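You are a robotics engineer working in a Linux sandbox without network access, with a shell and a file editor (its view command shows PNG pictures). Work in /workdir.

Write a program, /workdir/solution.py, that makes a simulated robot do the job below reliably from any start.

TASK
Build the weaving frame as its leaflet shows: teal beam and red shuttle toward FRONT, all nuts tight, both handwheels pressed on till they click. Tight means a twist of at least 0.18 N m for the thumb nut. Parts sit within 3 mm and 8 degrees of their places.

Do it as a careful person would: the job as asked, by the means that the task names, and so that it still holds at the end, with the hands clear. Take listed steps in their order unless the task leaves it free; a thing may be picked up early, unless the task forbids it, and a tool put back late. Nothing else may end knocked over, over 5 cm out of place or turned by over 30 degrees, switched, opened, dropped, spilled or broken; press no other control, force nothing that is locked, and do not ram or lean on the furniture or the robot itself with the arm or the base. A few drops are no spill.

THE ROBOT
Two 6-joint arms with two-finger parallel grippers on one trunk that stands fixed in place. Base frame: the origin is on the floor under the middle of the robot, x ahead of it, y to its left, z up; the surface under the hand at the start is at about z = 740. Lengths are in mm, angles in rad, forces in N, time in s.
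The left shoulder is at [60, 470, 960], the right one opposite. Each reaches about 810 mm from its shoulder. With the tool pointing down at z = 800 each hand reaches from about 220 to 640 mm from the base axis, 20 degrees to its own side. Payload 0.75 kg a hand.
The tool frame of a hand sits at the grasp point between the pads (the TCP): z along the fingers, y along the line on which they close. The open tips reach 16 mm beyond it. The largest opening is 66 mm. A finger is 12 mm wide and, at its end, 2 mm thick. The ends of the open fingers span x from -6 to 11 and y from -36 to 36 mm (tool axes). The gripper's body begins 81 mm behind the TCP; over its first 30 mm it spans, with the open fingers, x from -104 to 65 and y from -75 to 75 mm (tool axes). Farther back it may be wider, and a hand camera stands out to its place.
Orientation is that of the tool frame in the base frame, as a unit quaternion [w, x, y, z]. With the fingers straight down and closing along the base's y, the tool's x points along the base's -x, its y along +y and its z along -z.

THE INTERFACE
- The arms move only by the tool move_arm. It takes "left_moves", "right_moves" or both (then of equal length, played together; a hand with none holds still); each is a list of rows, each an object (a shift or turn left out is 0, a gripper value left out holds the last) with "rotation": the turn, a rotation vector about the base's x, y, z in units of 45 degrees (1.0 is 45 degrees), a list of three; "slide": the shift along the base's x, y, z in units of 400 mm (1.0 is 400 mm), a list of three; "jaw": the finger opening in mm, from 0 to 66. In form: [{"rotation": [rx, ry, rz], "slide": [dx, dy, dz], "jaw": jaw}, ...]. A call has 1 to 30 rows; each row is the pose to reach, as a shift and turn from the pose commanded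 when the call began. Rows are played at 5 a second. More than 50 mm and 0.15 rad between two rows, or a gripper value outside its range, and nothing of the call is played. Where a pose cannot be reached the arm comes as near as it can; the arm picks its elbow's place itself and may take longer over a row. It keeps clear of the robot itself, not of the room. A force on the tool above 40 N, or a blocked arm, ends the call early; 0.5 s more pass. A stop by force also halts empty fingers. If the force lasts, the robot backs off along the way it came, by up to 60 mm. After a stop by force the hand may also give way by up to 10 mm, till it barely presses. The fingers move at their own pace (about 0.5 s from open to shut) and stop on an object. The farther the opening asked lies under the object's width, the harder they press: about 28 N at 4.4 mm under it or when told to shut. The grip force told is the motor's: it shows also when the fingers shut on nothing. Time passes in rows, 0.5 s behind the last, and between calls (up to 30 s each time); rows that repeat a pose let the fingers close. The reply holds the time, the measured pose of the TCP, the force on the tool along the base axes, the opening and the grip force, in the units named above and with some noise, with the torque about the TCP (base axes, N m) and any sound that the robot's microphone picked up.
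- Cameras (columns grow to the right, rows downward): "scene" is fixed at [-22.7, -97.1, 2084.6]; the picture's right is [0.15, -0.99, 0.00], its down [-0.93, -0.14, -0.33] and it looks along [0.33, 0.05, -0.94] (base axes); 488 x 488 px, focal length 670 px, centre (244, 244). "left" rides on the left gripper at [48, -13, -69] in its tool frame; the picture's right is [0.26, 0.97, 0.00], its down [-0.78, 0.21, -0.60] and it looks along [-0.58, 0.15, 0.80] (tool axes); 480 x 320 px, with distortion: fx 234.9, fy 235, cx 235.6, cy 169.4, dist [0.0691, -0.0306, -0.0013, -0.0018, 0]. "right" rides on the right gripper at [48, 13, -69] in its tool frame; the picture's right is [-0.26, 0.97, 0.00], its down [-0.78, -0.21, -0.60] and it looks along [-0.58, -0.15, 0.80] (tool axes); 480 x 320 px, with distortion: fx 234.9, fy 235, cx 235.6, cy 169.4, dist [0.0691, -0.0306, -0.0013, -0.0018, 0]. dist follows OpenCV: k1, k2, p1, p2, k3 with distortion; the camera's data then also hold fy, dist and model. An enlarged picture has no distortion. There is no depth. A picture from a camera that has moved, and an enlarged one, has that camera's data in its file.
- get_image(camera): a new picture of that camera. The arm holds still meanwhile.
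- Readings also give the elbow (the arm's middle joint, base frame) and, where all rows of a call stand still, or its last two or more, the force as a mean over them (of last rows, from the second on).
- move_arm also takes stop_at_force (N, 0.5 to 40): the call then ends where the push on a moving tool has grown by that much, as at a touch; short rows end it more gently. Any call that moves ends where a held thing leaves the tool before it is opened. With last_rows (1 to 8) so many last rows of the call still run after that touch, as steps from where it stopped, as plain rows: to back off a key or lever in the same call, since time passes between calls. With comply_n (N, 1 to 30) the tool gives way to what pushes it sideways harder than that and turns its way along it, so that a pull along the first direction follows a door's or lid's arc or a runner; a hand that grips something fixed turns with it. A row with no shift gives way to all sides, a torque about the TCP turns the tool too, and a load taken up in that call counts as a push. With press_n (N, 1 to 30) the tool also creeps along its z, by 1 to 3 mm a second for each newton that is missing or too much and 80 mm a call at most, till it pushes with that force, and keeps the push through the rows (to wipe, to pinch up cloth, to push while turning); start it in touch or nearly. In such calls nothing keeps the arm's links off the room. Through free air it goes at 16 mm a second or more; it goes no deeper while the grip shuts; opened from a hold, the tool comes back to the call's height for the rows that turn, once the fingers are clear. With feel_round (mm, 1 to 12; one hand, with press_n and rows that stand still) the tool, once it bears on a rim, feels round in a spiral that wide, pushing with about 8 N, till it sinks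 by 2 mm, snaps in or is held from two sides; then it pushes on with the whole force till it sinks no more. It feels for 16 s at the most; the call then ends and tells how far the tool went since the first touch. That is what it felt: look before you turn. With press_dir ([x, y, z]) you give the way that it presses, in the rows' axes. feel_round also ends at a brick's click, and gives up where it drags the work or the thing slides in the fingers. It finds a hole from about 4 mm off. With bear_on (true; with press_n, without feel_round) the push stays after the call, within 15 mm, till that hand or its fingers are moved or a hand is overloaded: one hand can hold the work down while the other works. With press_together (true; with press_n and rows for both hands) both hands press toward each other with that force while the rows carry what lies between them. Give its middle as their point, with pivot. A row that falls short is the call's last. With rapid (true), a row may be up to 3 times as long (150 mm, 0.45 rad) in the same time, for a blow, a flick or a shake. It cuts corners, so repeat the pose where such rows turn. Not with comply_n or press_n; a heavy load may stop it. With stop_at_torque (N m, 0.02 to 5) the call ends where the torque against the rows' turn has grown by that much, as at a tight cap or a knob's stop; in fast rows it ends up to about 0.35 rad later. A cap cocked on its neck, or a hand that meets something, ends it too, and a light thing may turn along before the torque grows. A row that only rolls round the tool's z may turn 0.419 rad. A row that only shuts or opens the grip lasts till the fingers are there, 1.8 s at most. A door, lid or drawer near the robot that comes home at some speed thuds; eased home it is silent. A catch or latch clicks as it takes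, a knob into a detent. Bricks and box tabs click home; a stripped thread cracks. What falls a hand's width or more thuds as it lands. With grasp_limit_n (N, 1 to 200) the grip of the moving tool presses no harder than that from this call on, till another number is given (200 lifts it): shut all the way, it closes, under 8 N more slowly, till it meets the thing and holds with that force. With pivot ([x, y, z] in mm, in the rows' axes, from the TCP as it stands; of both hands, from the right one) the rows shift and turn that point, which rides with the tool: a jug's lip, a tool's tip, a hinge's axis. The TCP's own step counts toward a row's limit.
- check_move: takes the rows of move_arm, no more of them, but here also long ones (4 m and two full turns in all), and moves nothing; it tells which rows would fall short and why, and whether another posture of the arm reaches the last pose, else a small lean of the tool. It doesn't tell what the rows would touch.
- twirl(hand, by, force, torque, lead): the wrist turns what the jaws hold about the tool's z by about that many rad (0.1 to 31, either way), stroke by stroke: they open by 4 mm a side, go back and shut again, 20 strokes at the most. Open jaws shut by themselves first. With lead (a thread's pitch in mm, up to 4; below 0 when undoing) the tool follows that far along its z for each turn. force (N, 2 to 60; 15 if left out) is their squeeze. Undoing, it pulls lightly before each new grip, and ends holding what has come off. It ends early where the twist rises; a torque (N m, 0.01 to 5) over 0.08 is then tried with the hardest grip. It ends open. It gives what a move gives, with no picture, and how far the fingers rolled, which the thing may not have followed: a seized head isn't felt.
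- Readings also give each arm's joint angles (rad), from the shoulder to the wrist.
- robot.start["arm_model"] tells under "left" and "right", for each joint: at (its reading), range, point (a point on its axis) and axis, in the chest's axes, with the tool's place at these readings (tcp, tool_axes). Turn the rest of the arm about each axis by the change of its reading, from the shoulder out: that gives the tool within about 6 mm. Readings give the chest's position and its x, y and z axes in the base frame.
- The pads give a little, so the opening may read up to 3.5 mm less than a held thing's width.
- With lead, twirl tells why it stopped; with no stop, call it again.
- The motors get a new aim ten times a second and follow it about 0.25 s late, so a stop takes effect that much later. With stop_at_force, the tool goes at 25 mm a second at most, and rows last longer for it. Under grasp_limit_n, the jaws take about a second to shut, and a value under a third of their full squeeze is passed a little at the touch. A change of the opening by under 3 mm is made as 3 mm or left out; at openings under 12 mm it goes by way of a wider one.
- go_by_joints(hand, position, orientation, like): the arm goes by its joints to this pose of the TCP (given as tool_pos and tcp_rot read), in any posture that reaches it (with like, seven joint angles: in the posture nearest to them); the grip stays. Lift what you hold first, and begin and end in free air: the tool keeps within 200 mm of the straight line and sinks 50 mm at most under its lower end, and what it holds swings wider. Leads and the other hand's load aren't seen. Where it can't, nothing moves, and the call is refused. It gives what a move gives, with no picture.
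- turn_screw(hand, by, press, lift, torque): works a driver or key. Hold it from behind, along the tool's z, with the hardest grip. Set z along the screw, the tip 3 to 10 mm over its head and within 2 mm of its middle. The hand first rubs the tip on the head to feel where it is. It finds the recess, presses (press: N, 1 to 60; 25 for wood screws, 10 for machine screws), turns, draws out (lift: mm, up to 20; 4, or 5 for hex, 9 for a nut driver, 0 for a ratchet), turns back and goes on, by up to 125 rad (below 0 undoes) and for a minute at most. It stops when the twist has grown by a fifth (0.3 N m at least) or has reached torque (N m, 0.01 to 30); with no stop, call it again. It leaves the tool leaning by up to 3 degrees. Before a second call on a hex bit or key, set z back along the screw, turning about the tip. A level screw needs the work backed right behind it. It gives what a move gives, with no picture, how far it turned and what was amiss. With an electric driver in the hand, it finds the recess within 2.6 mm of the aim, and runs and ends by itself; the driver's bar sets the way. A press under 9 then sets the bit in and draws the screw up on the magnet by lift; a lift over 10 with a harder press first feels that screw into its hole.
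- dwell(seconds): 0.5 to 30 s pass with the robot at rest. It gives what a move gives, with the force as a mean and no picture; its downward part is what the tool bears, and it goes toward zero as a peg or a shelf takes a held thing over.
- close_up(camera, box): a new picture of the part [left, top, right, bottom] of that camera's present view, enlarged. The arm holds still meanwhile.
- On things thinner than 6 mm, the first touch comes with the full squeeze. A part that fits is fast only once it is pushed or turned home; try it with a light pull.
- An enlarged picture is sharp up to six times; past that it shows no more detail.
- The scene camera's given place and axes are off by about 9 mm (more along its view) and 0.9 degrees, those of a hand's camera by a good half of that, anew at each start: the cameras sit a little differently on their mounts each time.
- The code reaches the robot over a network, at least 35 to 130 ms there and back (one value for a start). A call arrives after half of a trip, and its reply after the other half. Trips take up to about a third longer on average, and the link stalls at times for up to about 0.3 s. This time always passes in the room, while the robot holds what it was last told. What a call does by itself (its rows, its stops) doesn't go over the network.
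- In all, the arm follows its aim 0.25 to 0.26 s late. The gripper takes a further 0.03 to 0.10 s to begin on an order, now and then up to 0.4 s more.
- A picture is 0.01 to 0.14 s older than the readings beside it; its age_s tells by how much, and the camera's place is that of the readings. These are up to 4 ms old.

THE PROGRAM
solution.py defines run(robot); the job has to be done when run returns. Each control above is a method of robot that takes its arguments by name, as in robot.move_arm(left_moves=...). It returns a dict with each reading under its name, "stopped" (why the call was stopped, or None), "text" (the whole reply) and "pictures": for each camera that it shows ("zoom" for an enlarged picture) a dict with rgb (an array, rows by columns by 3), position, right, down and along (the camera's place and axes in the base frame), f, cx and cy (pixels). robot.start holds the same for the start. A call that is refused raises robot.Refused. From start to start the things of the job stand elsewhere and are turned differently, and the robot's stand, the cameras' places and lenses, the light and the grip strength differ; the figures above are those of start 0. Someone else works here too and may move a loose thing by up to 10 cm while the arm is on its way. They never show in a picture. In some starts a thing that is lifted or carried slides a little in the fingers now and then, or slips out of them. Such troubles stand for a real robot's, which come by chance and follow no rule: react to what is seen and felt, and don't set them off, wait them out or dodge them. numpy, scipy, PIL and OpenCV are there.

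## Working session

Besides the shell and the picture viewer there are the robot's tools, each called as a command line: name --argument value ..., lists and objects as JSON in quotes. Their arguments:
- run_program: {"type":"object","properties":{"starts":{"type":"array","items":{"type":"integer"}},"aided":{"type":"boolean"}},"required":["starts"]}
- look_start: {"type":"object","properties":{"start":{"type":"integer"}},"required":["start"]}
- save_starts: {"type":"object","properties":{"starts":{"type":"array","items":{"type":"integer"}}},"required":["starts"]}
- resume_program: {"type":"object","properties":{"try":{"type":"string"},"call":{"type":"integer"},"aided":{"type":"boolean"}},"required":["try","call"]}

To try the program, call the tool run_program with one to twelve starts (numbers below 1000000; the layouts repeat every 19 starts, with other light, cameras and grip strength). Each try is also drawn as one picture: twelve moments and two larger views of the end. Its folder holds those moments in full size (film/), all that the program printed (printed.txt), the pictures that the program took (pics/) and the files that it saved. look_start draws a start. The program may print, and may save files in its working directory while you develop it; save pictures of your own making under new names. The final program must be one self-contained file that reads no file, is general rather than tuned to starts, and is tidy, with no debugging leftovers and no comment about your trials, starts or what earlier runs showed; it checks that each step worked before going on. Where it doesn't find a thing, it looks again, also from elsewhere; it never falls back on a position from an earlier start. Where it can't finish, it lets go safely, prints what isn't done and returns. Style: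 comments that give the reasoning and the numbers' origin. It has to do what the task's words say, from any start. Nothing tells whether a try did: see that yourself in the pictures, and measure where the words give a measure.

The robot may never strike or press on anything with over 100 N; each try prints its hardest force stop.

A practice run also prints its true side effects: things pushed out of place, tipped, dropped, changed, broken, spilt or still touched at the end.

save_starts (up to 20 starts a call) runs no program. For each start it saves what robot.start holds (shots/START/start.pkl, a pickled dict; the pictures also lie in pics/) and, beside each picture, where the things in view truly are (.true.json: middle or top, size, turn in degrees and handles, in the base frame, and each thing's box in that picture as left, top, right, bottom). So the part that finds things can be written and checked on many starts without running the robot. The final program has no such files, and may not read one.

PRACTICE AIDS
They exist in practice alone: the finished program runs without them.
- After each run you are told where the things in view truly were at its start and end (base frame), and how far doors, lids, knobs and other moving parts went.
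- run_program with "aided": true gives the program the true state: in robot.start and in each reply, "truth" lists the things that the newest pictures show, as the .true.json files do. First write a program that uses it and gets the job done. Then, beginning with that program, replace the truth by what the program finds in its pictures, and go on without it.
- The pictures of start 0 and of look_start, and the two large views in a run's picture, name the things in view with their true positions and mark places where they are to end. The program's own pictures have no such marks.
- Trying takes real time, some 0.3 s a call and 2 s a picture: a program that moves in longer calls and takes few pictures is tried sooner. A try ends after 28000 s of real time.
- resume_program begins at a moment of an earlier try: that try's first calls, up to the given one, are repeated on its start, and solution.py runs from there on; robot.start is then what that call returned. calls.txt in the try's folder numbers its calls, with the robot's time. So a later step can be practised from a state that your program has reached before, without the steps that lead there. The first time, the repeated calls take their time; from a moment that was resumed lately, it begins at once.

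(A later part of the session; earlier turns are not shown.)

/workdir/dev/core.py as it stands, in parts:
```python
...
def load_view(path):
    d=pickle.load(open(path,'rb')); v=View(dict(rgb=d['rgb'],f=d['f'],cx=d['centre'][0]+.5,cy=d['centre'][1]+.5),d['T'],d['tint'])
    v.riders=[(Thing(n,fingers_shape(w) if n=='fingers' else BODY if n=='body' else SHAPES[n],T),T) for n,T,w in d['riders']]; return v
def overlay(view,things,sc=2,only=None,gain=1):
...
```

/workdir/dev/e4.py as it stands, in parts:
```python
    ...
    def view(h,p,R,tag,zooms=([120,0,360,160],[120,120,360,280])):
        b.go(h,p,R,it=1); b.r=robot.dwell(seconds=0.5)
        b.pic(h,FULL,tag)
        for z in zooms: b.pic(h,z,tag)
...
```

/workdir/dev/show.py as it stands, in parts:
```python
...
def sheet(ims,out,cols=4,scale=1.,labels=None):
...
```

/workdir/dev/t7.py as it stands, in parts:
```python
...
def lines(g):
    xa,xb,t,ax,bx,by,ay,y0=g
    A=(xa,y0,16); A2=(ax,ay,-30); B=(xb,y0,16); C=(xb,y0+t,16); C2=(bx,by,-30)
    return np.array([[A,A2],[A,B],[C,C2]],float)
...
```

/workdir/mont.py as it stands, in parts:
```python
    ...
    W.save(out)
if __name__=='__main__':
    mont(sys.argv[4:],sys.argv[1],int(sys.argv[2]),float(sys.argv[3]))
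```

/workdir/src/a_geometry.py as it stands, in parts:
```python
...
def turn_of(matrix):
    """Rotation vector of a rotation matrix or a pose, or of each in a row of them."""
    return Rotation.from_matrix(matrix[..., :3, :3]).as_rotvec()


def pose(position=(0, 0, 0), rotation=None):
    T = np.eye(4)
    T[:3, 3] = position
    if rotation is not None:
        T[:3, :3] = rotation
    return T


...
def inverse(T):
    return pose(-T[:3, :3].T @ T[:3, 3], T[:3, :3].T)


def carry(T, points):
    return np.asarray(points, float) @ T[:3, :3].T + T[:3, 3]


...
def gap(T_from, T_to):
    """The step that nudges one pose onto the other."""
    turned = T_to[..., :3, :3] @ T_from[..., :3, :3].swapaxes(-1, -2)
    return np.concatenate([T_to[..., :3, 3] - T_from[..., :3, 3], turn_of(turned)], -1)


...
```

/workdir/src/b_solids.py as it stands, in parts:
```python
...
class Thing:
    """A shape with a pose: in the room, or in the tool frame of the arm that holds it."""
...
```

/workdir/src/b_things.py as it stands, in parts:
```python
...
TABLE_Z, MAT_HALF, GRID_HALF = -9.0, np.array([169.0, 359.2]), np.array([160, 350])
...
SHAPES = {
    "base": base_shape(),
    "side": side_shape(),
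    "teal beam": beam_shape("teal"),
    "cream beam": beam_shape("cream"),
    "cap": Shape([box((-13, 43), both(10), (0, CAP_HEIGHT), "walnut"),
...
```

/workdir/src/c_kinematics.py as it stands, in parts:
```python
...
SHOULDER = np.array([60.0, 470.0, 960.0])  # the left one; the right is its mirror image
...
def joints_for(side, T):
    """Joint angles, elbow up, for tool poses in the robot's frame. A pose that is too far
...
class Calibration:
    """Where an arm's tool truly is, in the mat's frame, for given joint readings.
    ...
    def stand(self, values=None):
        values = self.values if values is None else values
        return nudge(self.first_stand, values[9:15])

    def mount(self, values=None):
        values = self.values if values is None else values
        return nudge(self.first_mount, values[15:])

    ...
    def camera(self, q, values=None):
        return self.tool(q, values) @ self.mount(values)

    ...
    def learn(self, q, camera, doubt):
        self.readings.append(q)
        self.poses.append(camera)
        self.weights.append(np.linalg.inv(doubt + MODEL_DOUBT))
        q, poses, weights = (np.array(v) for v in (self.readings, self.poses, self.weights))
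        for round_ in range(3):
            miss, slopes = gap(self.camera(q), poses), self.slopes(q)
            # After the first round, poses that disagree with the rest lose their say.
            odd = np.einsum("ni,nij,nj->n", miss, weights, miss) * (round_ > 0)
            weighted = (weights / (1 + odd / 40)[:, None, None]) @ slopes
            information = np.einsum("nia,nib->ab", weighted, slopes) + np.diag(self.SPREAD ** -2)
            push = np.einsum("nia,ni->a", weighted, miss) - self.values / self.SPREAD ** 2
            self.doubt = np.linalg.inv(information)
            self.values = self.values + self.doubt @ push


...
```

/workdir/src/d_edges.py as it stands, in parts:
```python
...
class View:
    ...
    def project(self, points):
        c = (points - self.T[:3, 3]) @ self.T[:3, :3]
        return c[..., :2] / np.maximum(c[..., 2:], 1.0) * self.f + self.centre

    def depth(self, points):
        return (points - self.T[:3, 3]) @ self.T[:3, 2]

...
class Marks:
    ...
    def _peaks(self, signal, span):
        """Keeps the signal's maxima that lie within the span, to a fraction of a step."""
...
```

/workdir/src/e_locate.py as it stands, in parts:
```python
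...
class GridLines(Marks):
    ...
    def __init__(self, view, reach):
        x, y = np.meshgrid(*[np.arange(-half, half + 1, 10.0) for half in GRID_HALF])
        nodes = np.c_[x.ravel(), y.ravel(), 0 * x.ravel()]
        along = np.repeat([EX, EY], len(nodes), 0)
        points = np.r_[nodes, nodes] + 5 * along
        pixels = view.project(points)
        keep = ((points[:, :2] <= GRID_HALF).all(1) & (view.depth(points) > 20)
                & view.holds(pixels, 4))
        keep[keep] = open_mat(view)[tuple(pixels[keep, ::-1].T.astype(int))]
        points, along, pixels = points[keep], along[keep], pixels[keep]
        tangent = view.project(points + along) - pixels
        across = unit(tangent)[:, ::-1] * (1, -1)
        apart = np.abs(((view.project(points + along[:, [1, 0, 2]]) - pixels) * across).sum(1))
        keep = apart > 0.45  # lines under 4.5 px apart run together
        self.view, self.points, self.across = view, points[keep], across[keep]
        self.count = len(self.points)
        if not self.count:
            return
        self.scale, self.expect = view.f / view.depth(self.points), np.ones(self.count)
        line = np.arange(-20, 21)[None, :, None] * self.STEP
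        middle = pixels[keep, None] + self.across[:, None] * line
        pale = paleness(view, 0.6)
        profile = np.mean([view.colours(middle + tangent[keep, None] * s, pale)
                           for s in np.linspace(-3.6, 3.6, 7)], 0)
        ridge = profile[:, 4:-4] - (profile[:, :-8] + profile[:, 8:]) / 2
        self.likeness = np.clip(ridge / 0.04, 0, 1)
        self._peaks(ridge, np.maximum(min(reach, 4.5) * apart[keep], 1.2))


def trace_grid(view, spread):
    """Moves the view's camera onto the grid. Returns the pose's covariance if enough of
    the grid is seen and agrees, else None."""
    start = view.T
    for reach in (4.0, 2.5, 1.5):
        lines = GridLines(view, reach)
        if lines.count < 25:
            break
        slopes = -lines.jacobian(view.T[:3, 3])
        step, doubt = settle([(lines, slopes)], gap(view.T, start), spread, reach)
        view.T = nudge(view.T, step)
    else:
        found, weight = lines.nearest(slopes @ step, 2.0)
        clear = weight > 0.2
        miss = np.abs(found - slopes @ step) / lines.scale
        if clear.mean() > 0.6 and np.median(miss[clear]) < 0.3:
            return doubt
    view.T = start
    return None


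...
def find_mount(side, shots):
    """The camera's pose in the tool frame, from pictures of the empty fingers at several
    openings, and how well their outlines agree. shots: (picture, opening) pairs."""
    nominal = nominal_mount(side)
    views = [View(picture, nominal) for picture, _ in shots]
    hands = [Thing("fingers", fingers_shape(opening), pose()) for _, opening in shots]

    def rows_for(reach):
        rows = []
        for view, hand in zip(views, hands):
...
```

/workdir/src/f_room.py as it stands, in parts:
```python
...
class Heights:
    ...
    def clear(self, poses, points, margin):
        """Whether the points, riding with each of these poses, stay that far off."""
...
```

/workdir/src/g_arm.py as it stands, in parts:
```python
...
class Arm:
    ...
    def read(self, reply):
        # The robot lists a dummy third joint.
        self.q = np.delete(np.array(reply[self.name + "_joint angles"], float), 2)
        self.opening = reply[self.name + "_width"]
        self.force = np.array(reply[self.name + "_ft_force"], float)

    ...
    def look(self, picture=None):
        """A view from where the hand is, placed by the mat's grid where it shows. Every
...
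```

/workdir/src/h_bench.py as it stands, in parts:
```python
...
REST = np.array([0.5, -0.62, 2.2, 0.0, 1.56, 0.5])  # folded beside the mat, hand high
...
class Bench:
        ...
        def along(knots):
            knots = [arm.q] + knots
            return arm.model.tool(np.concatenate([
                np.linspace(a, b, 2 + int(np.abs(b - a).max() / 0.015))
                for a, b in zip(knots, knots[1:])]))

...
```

```bash
cd /workdir && cat dev/core.py dev/devlog.py dev/e10.py dev/show.py
```

```text
import sys,os,pickle,time,json,glob
sys.path.insert(0,'/workdir/dev')
for f in sorted(glob.glob('/workdir/src/*.py')): exec(compile(open(f).read(),f,'exec'))
np.set_printoptions(suppress=True,linewidth=200)
def log(*a,view=None): print(*[round(float(x),2) if isinstance(x,(float,np.floating)) else np.round(x,2) if isinstance(x,np.ndarray) else x for x in a])
from show import sheet
campose=camera_pose
def load_view(path):
    d=pickle.load(open(path,'rb')); v=View(dict(rgb=d['rgb'],f=d['f'],cx=d['centre'][0]+.5,cy=d['centre'][1]+.5),d['T'],d['tint'])
    v.riders=[(Thing(n,fingers_shape(w) if n=='fingers' else BODY if n=='body' else SHAPES[n],T),T) for n,T,w in d['riders']]; return v
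def overlay(view,things,sc=2,only=None,gain=1):
    im=cv2.resize(np.clip(view.rgb*gain,0,255).astype(np.uint8),None,fx=sc,fy=sc,interpolation=cv2.INTER_CUBIC)
    st=view.stage(things)
    for t,_ in st:
        if only and t.name not in only or t.name in('table','body'): continue
        e=Edges(view,st,t,1.5,spacing=4./sc)
        if not e.count: continue
        off,w=e.nearest(np.zeros(e.count),1.3)
        for (u,v),ww in zip(view.project(e.points),w):
            cv2.circle(im,(int(round(((u+.5)*sc-.5)*16)),int(round(((v+.5)*sc-.5)*16))),12,(0,255,0) if ww>.25 else (255,0,255),-1,cv2.LINE_AA,4)
    return im
import pickle as _pk, time as _tm, os as _os
np.set_printoptions(suppress=True,linewidth=200)
_LOGF=open('log.txt','w'); _T0=_tm.time(); _LOG=dict(n=0)
def log(*a,view=None):
    if view is not None:
        _LOG['n']+=1; view.number=_LOG['n']; a=(f'#{view.number}',)+a
        _os.makedirs('views',exist_ok=True)
        _pk.dump(dict(rgb=np.clip(np.rint(view.rgb/view.tint),0,255).astype(np.uint8),tint=view.tint,f=view.f,centre=view.centre,T=view.T,riders=[(t.name,T,2*t.shape.solids[1].corners[0,1] if t.name=='fingers' else None) for t,T in view.riders]),open(f'views/{view.number:03d}.pkl','wb'))
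    print(f'[{_tm.time()-_T0:6.1f}]',*[round(float(x),2) if isinstance(x,(float,np.floating)) else np.round(x,2) if isinstance(x,np.ndarray) else x for x in a],flush=True,file=_LOGF)
def run(robot):
    b=Bench(robot); b.unfold()
    for arm in b.arms:
        b.calibrate(arm)
        log(arm.name,arm.model.values*np.r_[[1e3]*9,1,1,1,1e3,1e3,1e3,1,1,1,1e3,1e3,1e3])
    log('stand',b.arms[0].model.stand()[:3,3],b.arms[1].model.stand()[:3,3])
    _pk.dump([(a.model.values,a.model.first_stand,a.model.first_mount,a.model.readings,a.model.poses,a.model.weights) for a in b.arms],open('cal.pkl','wb'))
import pickle,sys,numpy as np,cv2
def sheet(ims,out,cols=4,scale=1.,labels=None):
    ims=[cv2.resize(i,None,fx=scale,fy=scale,interpolation=cv2.INTER_CUBIC if scale>1 else cv2.INTER_AREA) if scale!=1 else i.copy() for i in ims]
    h=max(i.shape[0] for i in ims); w=max(i.shape[1] for i in ims)
    cols=min(cols,len(ims))
    W=np.zeros((h*((len(ims)+cols-1)//cols),w*cols,3),np.uint8)
    for j,i in enumerate(ims):
        if labels is not None: cv2.putText(i,str(labels[j]),(2,14),0,0.5,(0,0,0),3); cv2.putText(i,str(labels[j]),(2,14),0,0.5,(255,255,0),1)
        W[(j//cols)*h:(j//cols)*h+i.shape[0],(j%cols)*w:(j%cols)*w+i.shape[1]]=i
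    cv2.imwrite(out,W[...,::-1])
```

View /workdir/start0/pics/000_scene.png

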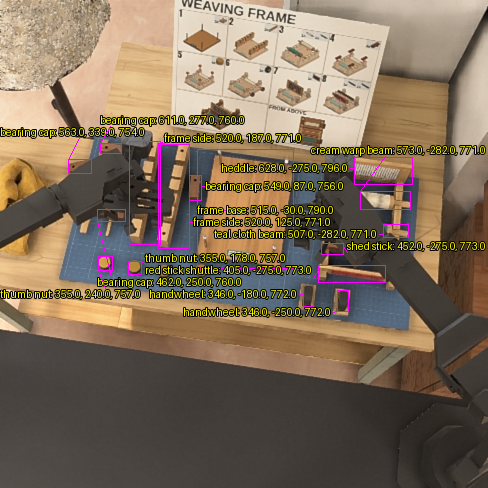

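```bash
cd /workdir && ls runs/011_start34 runs/011_start34/pics | head -60; cat runs/011_start34/log.txt; cat runs/011_start25/log.txt; cat runs/011_start23/log.txt; python3 -c "
import json
d=json.load(open('shots/0/pics/000_scene.true.json'))
print(type(d))
for t in (d if isinstance(d,list) else d.get('things',d)): print(t)
"; ls shots/0/pics
```

```text
runs/011_start34:
cal.pkl
calls.txt
film
film.png
log.txt
pics
printed.txt
solution.py
views

runs/011_start34/pics:
000_left.json
000_left.png
000_right.json
000_right.png
000_scene.json
000_scene.png
005_zoom.json
005_zoom.png
007_zoom.json
007_zoom.png
009_zoom.json
009_zoom.png
012_zoom.json
012_zoom.png
014_zoom.json
014_zoom.png
017_zoom.json
017_zoom.png
019_zoom.json
019_zoom.png
022_zoom.json
022_zoom.png
024_zoom.json
024_zoom.png
027_zoom.json
027_zoom.png
032_zoom.json
032_zoom.png
034_zoom.json
034_zoom.png
036_zoom.json
036_zoom.png
039_zoom.json
039_zoom.png
041_zoom.json
041_zoom.png
044_zoom.json
044_zoom.png
046_zoom.json
046_zoom.png
049_zoom.json
049_zoom.png
051_zoom.json
051_zoom.png
054_zoom.json
054_zoom.png
[  13.0] mount left [ 3.51  1.7  -3.74 -2.54 -3.04 -1.43] 0.77
[  13.2] #1 look left True [ 15.1   9.5   3.7  -2.7  67.  -15.9] 3
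[  17.8] #2 look left True [-1.7  1.  -0.4  2.3 -3.2 -0.8] 3
[  22.0] #3 look left True [ 0.5  1.6  0.3 -9.6 -0.8 -0.2] 1
[  26.5] #4 look left True [-1.2 -2.2  0.4 -1.5 -2.2 -4.5] 7
[  30.9] #5 look left True [ 1.5 -1.9  0.4  3.2 -3.8  0.2] 15
[  35.1] #6 look left True [ 3.2 -1.  -0.1  4.4  2.3  3.6] 22
[  38.6] #7 look left True [ -4.8   3.   -0.4  -3.6 -12.    1.3] 88
[  42.0] #8 look left True [-2.6 -2.6 -0.5  5.2 -2.1 -0.2] 28
[  42.0] left [  9.88  -0.02   8.08  30.49  59.27   6.15   4.69  -4.49  -2.29  23.24  19.57  -0.94  -0.4   -5.13 -26.45   0.5    0.42   0.06   1.13  -1.65  -2.79]
[  56.0] mount right [-3.24  0.41  1.49  7.05  2.04 -2.36] 0.93
[  56.2] #9 look right True [ 12.9   2.   -1.3 -37.3   2.2  29. ] 1
[  60.5] #10 look right True [ 0.9 -0.4  0.1  0.3 -1.   0. ] 0
[  65.0] #11 look right True [-0.2 -0.2  0.3  1.3 -0.9  1.1] 1
[  68.3] #12 look right True [ 0.  -0.1  0.1  1.3 -0.6 -0.2] 0
[  71.8] #13 look right True [-0.  -0.2  0.   0.6 -0.4  0.2] 0
[  75.8] #14 look right True [-0.7 -0.1 -0.4  0.5 -1.5  0.5] 1
[  79.5] #15 look right True [ 0.6  0.4  0.3 -1.2  1.6 -1.1] 1
[  82.4] #16 look right True [ 0.   0.   0.4 -0.7  1.  -0.5] 1
[  82.4] right [ -2.22   1.32   8.25 -24.46  15.31 -13.96  -1.65  -1.37   1.44  12.59   4.08   1.24  -1.32  -1.48   8.82  -0.12   0.14  -0.02   0.82   0.27  -0.92]
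[  82.4] stand [-466.76  -55.43 -749.94] [-477.41  -70.92 -747.76]
[  13.8] mount left [-0.62  5.39 -3.6  -9.69  0.96 -3.88] 0.98
[  13.9] #1 look left True [  1.1 -32.9  -1.5 -67.9 -49.    9.4] 4
[  17.6] #2 look left True [ 0.9  0.2  1.1 -0.2  0.2 -0.2] 0
[  22.1] #3 look left True [-0.1  0.   0.1  0.1 -2.7 -2. ] 1
[  27.5] #4 look left True [-0.4  0.  -1.3  2.7  3.6  3.4] 4
[  31.4] #5 look left True [-0.  -1.2  0.6 -4.3  2.5  0.7] 9
[  35.4] #6 look left True [-0.1  0.1 -0.4 -4.1 -0.2 -1.4] 2
[  39.4] #7 look left True [-0.5  2.1 -1.5  3.1 -4.9  1.1] 37
[  43.0] #8 look left True [ 0.7 -0.2  1.2 -1.6  0.7 -3.6] 7
[  43.0] left [  2.64  11.15 -22.16   6.79 -67.1    7.69  -2.36  -1.63  -0.62  -7.35 -25.03  -0.57  -3.49   0.34   0.85  -0.19   0.15  -0.26   3.14  -1.11  -0.62]
[  57.9] mount right [  6.84   0.55 -10.99   0.49  -3.41   0.86] 0.87
[  58.0] #9 look right True [  6.9 -25.4   0.    2.6 -12.9  24.4] 1
[  61.9] #10 look right True [ 2.  -1.   0.6 -1.4  2.6  2.6] 2
[  65.4] #11 look right True [ 0.4  0.3 -0.4  1.6 -2.5  4.1] 5
[  70.0] #12 look right True [-0.1 -0.8 -0.2  0.8 -0.5 -3.5] 3
[  73.1] #13 look right True [-0.3 -0.6 -0.1  3.1 -2.1 -6.2] 11
[  77.1] #14 look right True [-0.1 -0.5 -0.   2.9  0.8 -3.2] 3
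[  80.5] #15 look right True [ 0.1 -0.7 -0.1 -1.4 -1.  -0.8] 4
[  83.6] #16 look right True [-0.5  0.9  0.1 -0.2  0.6  0.7] 4
[  83.6] right [ -1.01  -6.18   7.27  -3.89  -8.73 -22.03   3.52  -0.24   8.2    7.3  -21.11   1.47   3.07   0.99   2.74   0.48   0.01  -0.25  -1.04  -0.93   0.39]
[  83.6] stand [-497.35   79.97 -749.57] [-482.7    83.89 -747.53]
[  12.6] mount left [ 3.98  3.1  -3.94 -2.97  2.26 -1.89] 0.98
[  12.8] #1 look left True [ -0.5  -1.2   3.4 -33.9  33.9  59.9] 2
[  16.5] #2 look left True [-1.8 -0.5  0.2 -0.2 -0.7  0.8] 0
[  21.0] #3 look left True [-0.5 -0.  -0.4  0.5 -0.3 -0.8] 0
[  25.2] #4 look left True [ 0.2 -0.5 -0.4 -0.2  1.3  1.1] 0
[  28.5] #5 look left True [-0.1 -0.8 -0.   1.6  0.3  0.7] 1
[  32.9] #6 look left True [-0.6  0.4 -0.2 -0.6 -0.4  0.3] 1
[  36.9] #7 look left True [-0.5  0.4 -0.  -1.8 -2.1  0.7] 3
[  40.6] #8 look left True [-0.1  0.2  0.5  1.2  0.9 -0.3] 1
[  40.6] left [-7.41 -2.22  0.04 46.19 -8.21 29.9   0.05 -3.54  0.12  0.3   0.62  1.15 -2.43  1.72  7.31 -0.07 -0.2  -0.1   0.38 -0.13  0.8 ]
[  53.8] mount right [ 8.91  1.79 -1.69  1.79  9.17 -4.26] 0.95
[  54.0] #9 look right True [ -2.1   1.3  -1.1  16.7 -14.2   7.6] 0
[  59.2] #10 look right True [ 2.2 -0.7 -0.6 -2.3  3.5 -0.9] 1
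[  63.6] #11 look right True [ 0.4 -0.3  0.1  2.5 -3.   0. ] 1
[  67.3] #12 look right True [ 0.4 -0.3  0.6  4.5 -0.8  0.3] 2
[  71.8] #13 look right True [ 0.1  0.  -0.2  1.2  1.1  0.6] 1
[  76.2] #14 look right True [-0.  -0.2 -0.1  0.  -0.4  0.2] 0
[  80.4] #15 look right True [ 0.3  0.1  0.  -0.6  1.1 -0.4] 0
[  85.5] #16 look right True [0.  0.6 0.1 1.5 2.6 0.6] 3
[  85.5] right [ -1.97   0.57   0.51  11.32 -17.26 -14.58   0.74  -1.15   1.19   0.47  -1.38  -1.15  -1.26  -2.03  -1.82  -0.02   0.06   0.03  -0.83  -0.2   -0.5 ]
[  85.5] stand [-379.7    80.62 -747.85] [-379.53   78.62 -750.15]
<class 'dict'>
{'name': 'frame base', 'centre': [515.0, -30.0, 790.0], 'size': [172.0, 230.0, 82.0], 'yaw': -90.0, 'tilt': 0, 'foot_top_z': [749.0, 831.0], 'box': [197, 149, 293, 268]}
{'name': 'frame side', 'centre': [520.0, 125.0, 771.0], 'size': [20.0, 220.0, 45.0], 'yaw': -91.0, 'tilt': 0, 'foot_top_z': [749.0, 794.0], 'box': [158, 144, 189, 248]}
{'name': 'frame side', 'centre': [520.0, 187.0, 771.0], 'size': [20.0, 220.0, 45.0], 'yaw': -89.0, 'tilt': 0, 'foot_top_z': [749.0, 794.0], 'box': [129, 141, 160, 244]}
{'name': 'teal cloth beam', 'centre': [507.0, -282.0, 771.0], 'size': [27.0, 27.0, 175.0], 'yaw': 0.0, 'tilt': 90, 'foot_top_z': [757.0, 785.0], 'box': [383, 224, 408, 237]}
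{'name': 'cream warp beam', 'centre': [573.0, -282.0, 771.0], 'size': [27.0, 27.0, 175.0], 'yaw': 0.0, 'tilt': 90, 'foot_top_z': [757.0, 785.0], 'box': [360, 191, 410, 209]}
{'name': 'bearing cap', 'centre': [462.0, 250.0, 760.0], 'size': [20.0, 56.0, 18.0], 'yaw': 6.0, 'tilt': 0, 'foot_top_z': [751.0, 769.0], 'box': [97, 209, 125, 221]}
{'name': 'bearing cap', 'centre': [563.0, 339.0, 754.0], 'size': [20.0, 56.0, 18.0], 'yaw': 9.0, 'tilt': 23, 'foot_top_z': [734.0, 773.0], 'box': [68, 159, 91, 173]}
{'name': 'bearing cap', 'centre': [549.0, 87.0, 756.0], 'size': [20.0, 56.0, 18.0], 'yaw': -85.0, 'tilt': 9, 'foot_top_z': [743.0, 770.0], 'box': [189, 175, 201, 200]}
{'name': 'bearing cap', 'centre': [611.0, 277.0, 760.0], 'size': [20.0, 56.0, 18.0], 'yaw': 0.0, 'tilt': 0, 'foot_top_z': [751.0, 769.0], 'box': [100, 143, 121, 153]}
{'name': 'heddle', 'centre': [628.0, -275.0, 796.0], 'size': [160.0, 8.0, 84.0], 'yaw': -90.0, 'tilt': 0, 'foot_top_z': [754.0, 838.0], 'box': [354, 157, 412, 184]}
{'name': 'shed stick', 'centre': [452.0, -275.0, 773.0], 'size': [160.0, 6.0, 32.0], 'yaw': -90.0, 'tilt': 0, 'foot_top_z': [757.0, 789.0], 'box': [321, 243, 343, 254]}
{'name': 'red stick shuttle', 'centre': [405.0, -275.0, 773.0], 'size': [160.0, 11.0, 32.0], 'yaw': -90.0, 'tilt': 0, 'foot_top_z': [757.0, 789.0], 'box': [318, 265, 385, 282]}
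{'name': 'handwheel', 'centre': [346.0, -180.0, 772.0], 'size': [39.0, 39.0, 16.0], 'yaw': -161.0, 'tilt': 90, 'foot_top_z': [753.0, 792.0], 'box': [303, 285, 313, 306]}
{'name': 'handwheel', 'centre': [346.0, -250.0, 772.0], 'size': [39.0, 39.0, 16.0], 'yaw': -161.0, 'tilt': 90, 'foot_top_z': [753.0, 792.0], 'box': [337, 290, 348, 311]}
{'name': 'thumb nut', 'centre': [355.0, 240.0, 757.0], 'size': [26.0, 26.0, 17.0], 'yaw': -90.0, 'tilt': 0, 'foot_top_z': [749.0, 766.0], 'box': [98, 256, 112, 270]}
{'name': 'thumb nut', 'centre': [355.0, 178.0, 757.0], 'size': [26.0, 26.0, 17.0], 'yaw': -90.0, 'tilt': 0, 'foot_top_z': [749.0, 766.0], 'box': [128, 261, 141, 274]}
000_left.json
000_left.png
000_left.true.json
000_right.json
000_right.png
000_right.true.json
000_scene.json
000_scene.png
000_scene.true.json
```

```bash
cd /workdir && cat > dev/t14.py <<'EOF'
from core import *
for s in sys.argv[1:]:
    cal=pickle.load(open(f'/workdir/runs/011_start{s}/cal.pkl','rb'))
    ms=[]
    for side,(values,fs,fm,qs,ps,ws) in zip((1,-1),cal):
        m=Calibration(side,fs,fm); m.values=values; m.readings,m.poses,m.weights=qs,ps,ws; ms.append(m)
    for m in ms:
        print(s,m.side,'stand',m.stand()[:3,3].round(1),(turn_of(m.stand())*1e3).round(1))
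        for q,p,w in zip(m.readings,m.poses,m.weights):
            true=joints_for(m.side,inverse(ms[1].stand())@p@inverse(m.mount()))
            print(q.round(2),((true-q)*1e3).round(1),(gap(m.camera(q),p)*[1,1,1,1e3,1e3,1e3]).round(1),np.sqrt(np.diag(np.linalg.inv(w))[:3]).round(2))
EOF
cd dev && python3 t14.py 34 25
```

```text
34 1 stand [-466.8  -55.4 -749.9] [ -0.4  -5.1 -26.4]
[ 0.39 -0.14  2.09  0.    1.19  0.39] [-19.   51.2 -50.9  26.1  65.5 -55.1] [-0.1 -1.1  0.9 -0.8  3.2  1.2] [0.76 0.77 0.58]
[ 0.72  0.23  1.78 -0.04  1.08  0.75] [-16.6  27.6 -32.4  26.1  67.7 -53.6] [ 0.5  0.1  0.   0.1 -0.6  0.3] [0.65 0.5  0.38]
[ 0.34  0.37  1.59 -0.03  1.32  1.42] [ -9.   50.1 -72.   29.6  82.4 -48. ] [  0.3   3.5   0.2 -12.1   0.8   0.6] [0.8  2.15 0.66]
[0.03 0.51 1.38 0.26 1.26 0.26] [  17.5   66.5 -107.9   25.   105.2   -7.8] [-2.4  0.1 -0.1 -0.7 -5.4  0.4] [1.3  0.78 0.63]
[ 0.37  0.63  1.13 -0.02  1.33 -0.13] [   8.5   79.2 -133.9   25.2  121.3  -28.3] [ 1.4 -1.1  0.2  2.8  0.8  0.6] [0.93 0.79 0.44]
[ 0.67  0.23  1.84 -0.36  0.93 -0.45] [-17.8  40.9 -52.   35.5  64.9 -62.3] [ 2.7 -1.1  0.2  6.1  6.2  1.6] [0.55 0.65 0.43]
[0.66 0.4  1.57 0.28 1.01 0.03] [ -7.8  16.7 -19.2  28.2  69.  -44. ] [ -2.7   2.5  -0.4  -3.9 -11.1   1.2] [0.51 0.44 0.39]
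[ 0.68  0.75  0.94 -0.05  1.23  0.72] [  6.8  53.  -88.1  28.7 100.6 -33.5] [-1.4 -2.1 -0.2  4.9 -2.1  0. ] [0.87 0.56 0.57]
34 -1 stand [-477.4  -70.9 -747.8] [-1.3 -1.5  8.8]
[ 0.76  0.13  1.77 -0.01  1.24  0.76] [ -2.4   3.3   6.2 -24.4  16.9 -14. ] [ 0.3  0.2  0.1 -0.5  0.6 -0.2] [0.95 0.81 0.62]
[0.92 0.54 1.26 0.02 1.32 0.94] [ -2.1   1.2   8.7 -24.9  15.4 -13.6] [-0.1 -0.1 -0.  -0.5 -0.1 -0.1] [0.45 0.48 0.36]
[0.64 0.37 1.55 0.02 1.22 1.71] [ -1.9   1.1   8.9 -24.8  14.6 -14.7] [-0.1  0.   0.1  0.2 -0.7  1.1] [0.83 1.22 0.52]
[0.49 0.66 1.04 0.05 1.42 0.78] [ -2.5   0.4  10.  -23.9  14.  -14.3] [-0.1 -0.1 -0.1  0.7 -0.2 -0. ] [1.1  0.81 0.55]
[0.58 0.65 1.12 0.05 1.19 0.08] [ -2.9   0.8   9.2 -23.4  14.6 -15.4] [ 0.1 -0.3 -0.   0.9  0.   0.5] [0.72 0.77 0.48]
[ 0.84  0.64  1.11 -0.21  1.43 -0.43] [ -1.6  -0.8  12.9 -25.   11.8 -12.3] [-0.5 -0.2 -0.3  0.5 -1.1 -0.1] [0.59 0.43 0.42]
[0.84 0.78 0.86 0.28 1.34 0.31] [ -2.6   4.4   1.9 -24.1  20.  -12.9] [ 0.4  0.2  0.1 -0.8  1.5 -0.3] [0.51 0.41 0.38]
[ 0.84  0.92  0.64 -0.01  1.2   0.87] [ -2.3   2.9   3.3 -24.2  19.7 -13.8] [ 0.1  0.1  0.3 -0.5  0.9 -0.4] [0.78 0.61 0.66]
25 1 stand [-497.3   80.  -749.6] [-3.5  0.3  0.8]
[ 0.81  0.19  1.69 -0.    1.27  0.82] [  25.6  -24.4   41.5    9.6 -100.1   28.5] [-0.3  0.1 -0.6 -0.6 -0.1  0.7] [0.7  0.76 0.61]
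[ 0.91  0.65  1.09 -0.01  1.49  0.9 ] [  21.6  -32.2   61.3   11.4 -111.8   24. ] [ 0.5  0.1  0.2  0.2  1.4 -0.2] [0.43 0.45 0.35]
[ 0.64  0.47  1.4  -0.02  1.37  1.68] [  17.2  -31.1   57.5   12.7 -110.    17.6] [ 0.   0.   0.4 -1.7 -0.7 -1.5] [0.65 0.99 0.48]
[0.33 0.84 0.76 0.27 1.67 0.61] [   8.1  -71.5  143.    11.7 -149.1   -9.7] [-0.2 -0.2  0.   2.   1.3  2.6] [1.21 0.83 0.55]
[0.6  0.79 0.89 0.01 1.4  0.06] [  15.6  -50.1   97.7   12.6 -128.6   17.9] [ 0.1 -1.   0.6 -0.6  2.8  1.2] [0.81 0.81 0.53]
[ 0.84  0.73  0.96 -0.24  1.59 -0.48] [  20.5  -43.1   83.1   12.5 -119.6   35.2] [-0.1 -0.1 -0.  -2.1  0.8 -0.6] [0.52 0.38 0.36]
[0.84 0.95 0.56 0.25 1.57 0.31] [  19.3  -93.6  186.8    6.9 -178.9   -4.1] [-0.3  1.6 -1.2  2.4 -4.3  2. ] [0.46 0.42 0.35]
[ 0.84  0.79  1.03 -0.07  0.89  0.87] [  19.8  -34.4   67.6    1.  -115.    27.8] [ 0.4  0.   0.7  0.3  1.9 -2.4] [0.65 0.59 0.73]
25 -1 stand [-482.7   83.9 -747.5] [3.1 1.  2.7]
[ 0.28 -0.16  2.11  0.    1.2   0.27] [  1.5 -11.3   9.9  -5.4 -10.7 -18.6] [-0.7  0.4 -0.1 -0.8 -2.2 -0.3] [1.18 0.87 0.79]
[ 0.64  0.25  1.78 -0.    1.12  0.67] [ -0.2  -6.6   6.4  -4.6  -7.8 -23. ] [-0.1  0.2 -0.1 -1.   0.4  2. ] [0.45 0.5  0.36]
[ 0.28  0.4   1.57 -0.    1.37  1.35] [ -1.1  -7.2   8.   -3.6 -12.2 -27.2] [-0.2 -0.1  0.   1.7 -1.2  4.9] [0.82 1.32 0.51]
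[0.19 0.8  0.88 0.02 1.66 0.49] [ -1.8  -6.1   8.4  -3.  -11.  -22. ] [ 0.  -0.3 -0.1  0.8  0.2 -0.9] [1.41 1.07 0.5 ]
[ 0.34  0.71  1.04  0.02  1.42 -0.16] [ -2.1  -8.7  12.3  -3.1 -13.6 -18.6] [-0.3 -0.3 -0.1  1.4 -2.  -4.7] [0.92 0.8  0.44]
[ 0.62  0.25  1.8  -0.32  1.   -0.52] [ -1.7  -8.    7.7  -2.   -8.1 -21.7] [-0.2 -0.1  0.   1.7  0.7 -1.9] [0.6  0.62 0.49]
[0.64 0.61 1.21 0.23 1.38 0.09] [ -1.9  -7.4   9.3  -5.3 -10.4 -22.3] [ 0.1 -0.6 -0.  -0.8 -1.2 -0.5] [0.65 0.41 0.36]
[ 0.65  0.76  0.94 -0.03  1.27  0.68] [  0.2  -3.8   3.5  -4.2  -4.5 -21.3] [-0.2  0.7  0.1 -0.7  0.6  0.5] [0.92 0.61 0.66]
```

```bash
cd /workdir && cat > dev/t15.py <<'EOF'
from core import *
s=sys.argv[1]; a,b=int(sys.argv[2]),int(sys.argv[3])
things=[Thing(n,SHAPES[n],pose()) for n in ('mat','table')]
ims=[]
for k in range(a,b+1):
    v=load_view(f'/workdir/runs/011_start{s}/views/{k:03d}.pkl')
    im=overlay(v,things,sc=1.5)
    for x in range(-160,161,50):
        for y in range(-350,351,50):
            p=np.array([[x if x!=-160 else -160,y,0.]]); 
            if v.depth(p)[0]>10:
                u=(v.project(p)[0]+.5)*1.5-.5; cv2.circle(im,(int(round(u[0])),int(round(u[1]))),3,(255,255,0),1)
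    ims.append(im)
sheet(ims,'/workdir/pics/a.png',cols=2)
EOF
cd dev && python3 t15.py 34 1 4
```

```text
(no output)
```

View /workdir/pics/a.png

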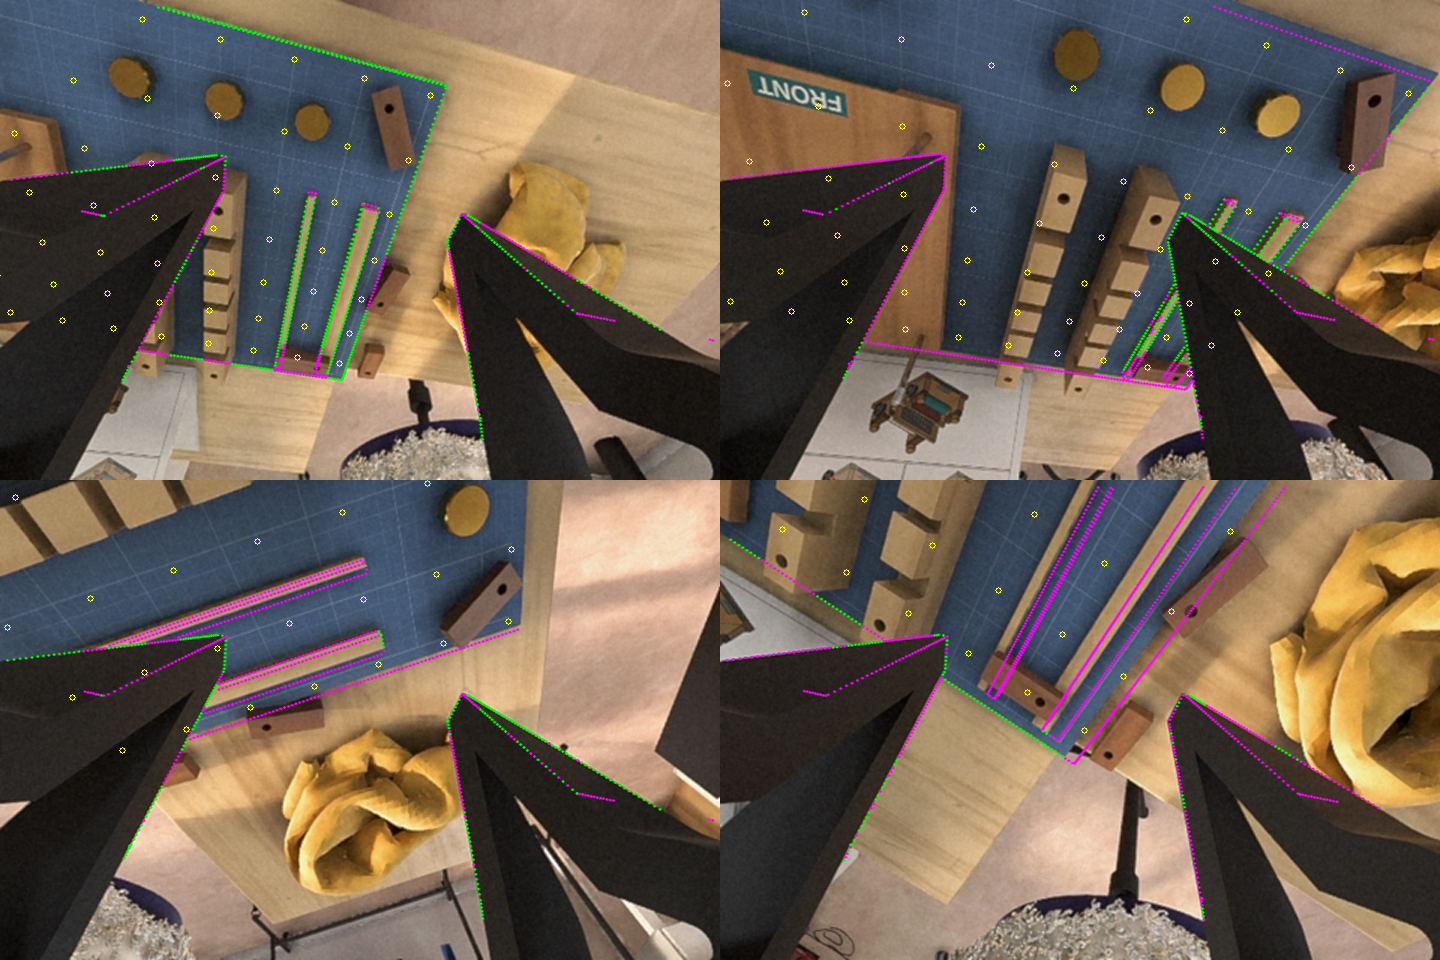

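```bash
cd /workdir && python3 - <<'EOF'
import re
p='src/e_locate.py'; s=open(p).read()
s=s.replace('''        self.likeness = np.clip(ridge / 0.04, 0, 1)
        self._peaks(ridge, np.maximum(min(reach, 4.5) * apart[keep], 1.2))
''','''        self.likeness = np.clip(ridge / 0.04, 0, 1)
        self._peaks(ridge, np.maximum(min(reach, 4.5) * apart[keep], 1.2))
        self.axis, self.weight = along[keep, 0].astype(int), ridge[:, 14:19].max(1).clip(0, 0.3)

    def slip(self):
        """The shift in whole cells that puts the boldest lines where the mat has them."""
        shift = np.zeros(3)
        for k in (0, 1):
            mine = self.axis == k
            fifth = np.rint((GRID_HALF[k] - self.points[mine, k]) / 10).astype(int) % 5
            counts = np.bincount(fifth, None, 5)
            boldness = np.bincount(fifth, self.weight[mine], 5) / np.maximum(counts, 1)
            if counts.min() >= 4 and boldness.max() > 1.25 * boldness[0]:
                shift[k] = 10 * ((boldness.argmax() + 2) % 5 - 2)
        return shift
''')
s=s.replace('''        if clear.mean() > 0.6 and np.median(miss[clear]) < 0.3:
            return doubt
''','''        if clear.mean() > 0.6 and np.median(miss[clear]) < 0.3:
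            view.T = pose(lines.slip()) @ view.T
            return doubt
''')
open(p,'w').write(s)
EOF
cat runs/011_start34/pics/005_zoom.json; cat runs/011_start34/calls.txt | cut -c1-150 | head -20
cat > dev/replay.py <<'EOF'
from core import *
from PIL import Image
def picture(path):
    d=json.load(open(path[:-4]+'.json')); d['rgb']=np.array(Image.open(path).convert('RGB')); return d
class Fake: pass
def replay(run,verbose=False):
    start=pickle.load(open('/workdir/shots/0/start.pkl','rb'))
    r=Fake(); r.start=dict(start); r.start['pictures']={'scene':picture(run+'/pics/000_scene.png')}
    b=Bench(r); P=[picture(p) for p in sorted(glob.glob(run+'/pics/*_zoom.png'))]
    for arm,pics in zip(b.arms,(P[:10],P[10:20])):
        for a in b.arms: a.q=REST.copy(); a.opening=66.
        if len(pics)<10: break
        arm.model.first_mount,ag=find_mount(arm.side,list(zip(pics[:3],(22.,42.,66.))))
        for p in pics[2:]: b.views.append(arm.look(p))
        m=arm.model
        miss=gap(m.camera(np.array(m.readings)),np.array(m.poses)); chi=np.einsum('ni,nij,nj->n',miss,np.array(m.weights),miss)
        print(run[-10:],arm.name,round(ag,2),m.stand()[:3,3].round(1),chi.round(0))
    return b
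if __name__=='__main__':
    import core
    core.log=lambda *a,**k:None
    for run in sorted(glob.glob('/workdir/runs/011_start*')): replay(run)
EOF
cd dev && python3 replay.py
```

```text
{"position": [285.1, 343.3, 1026.1], "right": [-0.2524, 0.9676, -0.0045], "down": [0.7753, 0.2049, 0.5975], "along": [0.5791, 0.1472, -0.8019], "f": 240.9, "cx": 234.0, "cy": 168.6, "age_s": 0.05}1 3.2 s move_arm
2 5.3 s move_arm
3 6.3 s move_arm
4 6.3 s close_up
5 7.3 s move_arm
6 7.4 s close_up
7 8.4 s move_arm
8 8.4 s close_up
9 10.8 s move_arm
10 10.9 s close_up
11 14.2 s move_arm
12 14.2 s close_up
13 17.1 s move_arm
14 17.2 s close_up
15 20.0 s move_arm
16 20.1 s close_up
17 23.1 s move_arm
18 23.1 s close_up
19 26.4 s move_arm
20 26.4 s close_up
11_start23 left 0.98 [-379.8   80.7 -747.6] [0. 1. 0. 0. 2. 1. 2. 1.]
11_start23 right 0.94 [-379.5   78.6 -749.8] [1. 1. 1. 1. 0. 0. 1. 2.]
11_start24 left 0.98 [-477.9  -19.3 -748.1] [0. 1. 0. 2. 1. 0. 1. 1.]
11_start24 right 0.95 [-477.6  -20.3 -748.9] [0. 1. 1. 1. 1. 1. 0.]
11_start25 left 0.97 [-497.4   80.  -749.4] [ 2.  2.  3.  4.  8.  3. 39.  4.]
11_start25 right 0.85 [-483.    83.2 -747.3] [1. 4. 0. 7. 1. 6. 4.]
11_start26 left 0.88 [-425.4  -17.5 -748.7] [1. 1. 1. 0. 1. 1. 3. 0.]
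11_start26 right 0.96 [-430.9  -18.7 -747.7] [1. 0. 0. 1. 1. 6. 2.]
11_start27 left 0.94 [-388.7  -20.8 -747.7] [2. 1. 1. 3. 1. 0. 2. 2.]
11_start27 right 0.94 [-391.4  -18.7 -749.5] [0. 1. 1. 0. 1. 0. 3.]
11_start28 left 0.86 [-421.8  -34.3 -748.9] [0. 1. 0. 0. 2. 1. 1. 1.]
11_start29 left 0.95 [-418.1   80.2 -748.6] [0. 1. 1. 1. 1. 2. 1.]
11_start29 right 0.96 [-435.3   82.6 -748.4] [1. 1. 1. 0. 1. 0. 0. 0.]
11_start31 left 0.92 [-444.2  -21.1 -746.7] [1. 0. 0. 2. 2. 0. 1. 0.]
11_start31 right 0.93 [-439.9  -17.3 -748.9] [1. 1. 1. 1. 0. 1. 5. 0.]
11_start34 left 0.76 [-470.5  -66.2 -750. ] [1. 1. 1. 0. 2. 0. 1. 1.]
11_start34 right 0.93 [-477.5  -70.9 -747.6] [0. 0. 0. 0. 0. 1. 1. 0.]
11_start36 left 0.97 [-388.    80.8 -749.5] [0. 1. 2. 2. 1. 1. 2. 3.]
11_start36 right 0.93 [-384.2   80.1 -750.1] [1. 2. 1. 1. 0. 0. 0. 1.]
```

```bash
cd /workdir/dev && cat > t16.py <<'EOF'
from replay import *
b=replay('/workdir/runs/011_start'+sys.argv[1])
sheet([overlay(v,b.fixtures,sc=1) for v in b.views[:8]],'/workdir/pics/a.png',cols=3)
for a in b.arms: print(carry(a.model.stand(),SHOULDER*(1,1,1)).round(1),carry(a.model.stand(),SHOULDER*(1,-1,1)).round(1))
EOF
python3 t16.py 25 | grep -v look; python3 t16.py 29 | head -9;python3 t16.py 25 >/dev/null
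```

```text
11_start25 left 0.97 [-497.4   80.  -749.4] [ 2.  2.  3.  4.  8.  3. 39.  4.]
11_start25 right 0.85 [-483.    83.2 -747.3] [1. 4. 0. 7. 1. 6. 4.]
[-437.5  553.4  209. ] [-436.7 -386.6  212.2]
[-422.9  551.3  213.7] [-420.5 -388.7  211.6]
look left False [  2.1  10.4   5.2 -24.1  39.8  -9. ] False
look left True [ -6.  -34.7   2.  -37.   27.8 -17.5] 2
look left True [-0.9 -0.   0.3 -1.3  2.   0.1] 1
look left True [ 0.6 -0.1  1.2 -5.5  1.3  1.8] 2
look left True [-0.2 -0.4 -0.3  0.6 -0.4  0.9] 0
look left True [-0.8  0.3 -0.3  0.1 -3.1 -0.8] 1
look left True [ 0.3  0.8  0.  -1.7 -1.2  0.3] 3
look left True [-0.2  0.6  0.1 -0.8 -0.5 -0.2] 1
11_start29 left 0.95 [-418.1   80.2 -748.6] [0. 1. 1. 1. 1. 2. 1.]
```

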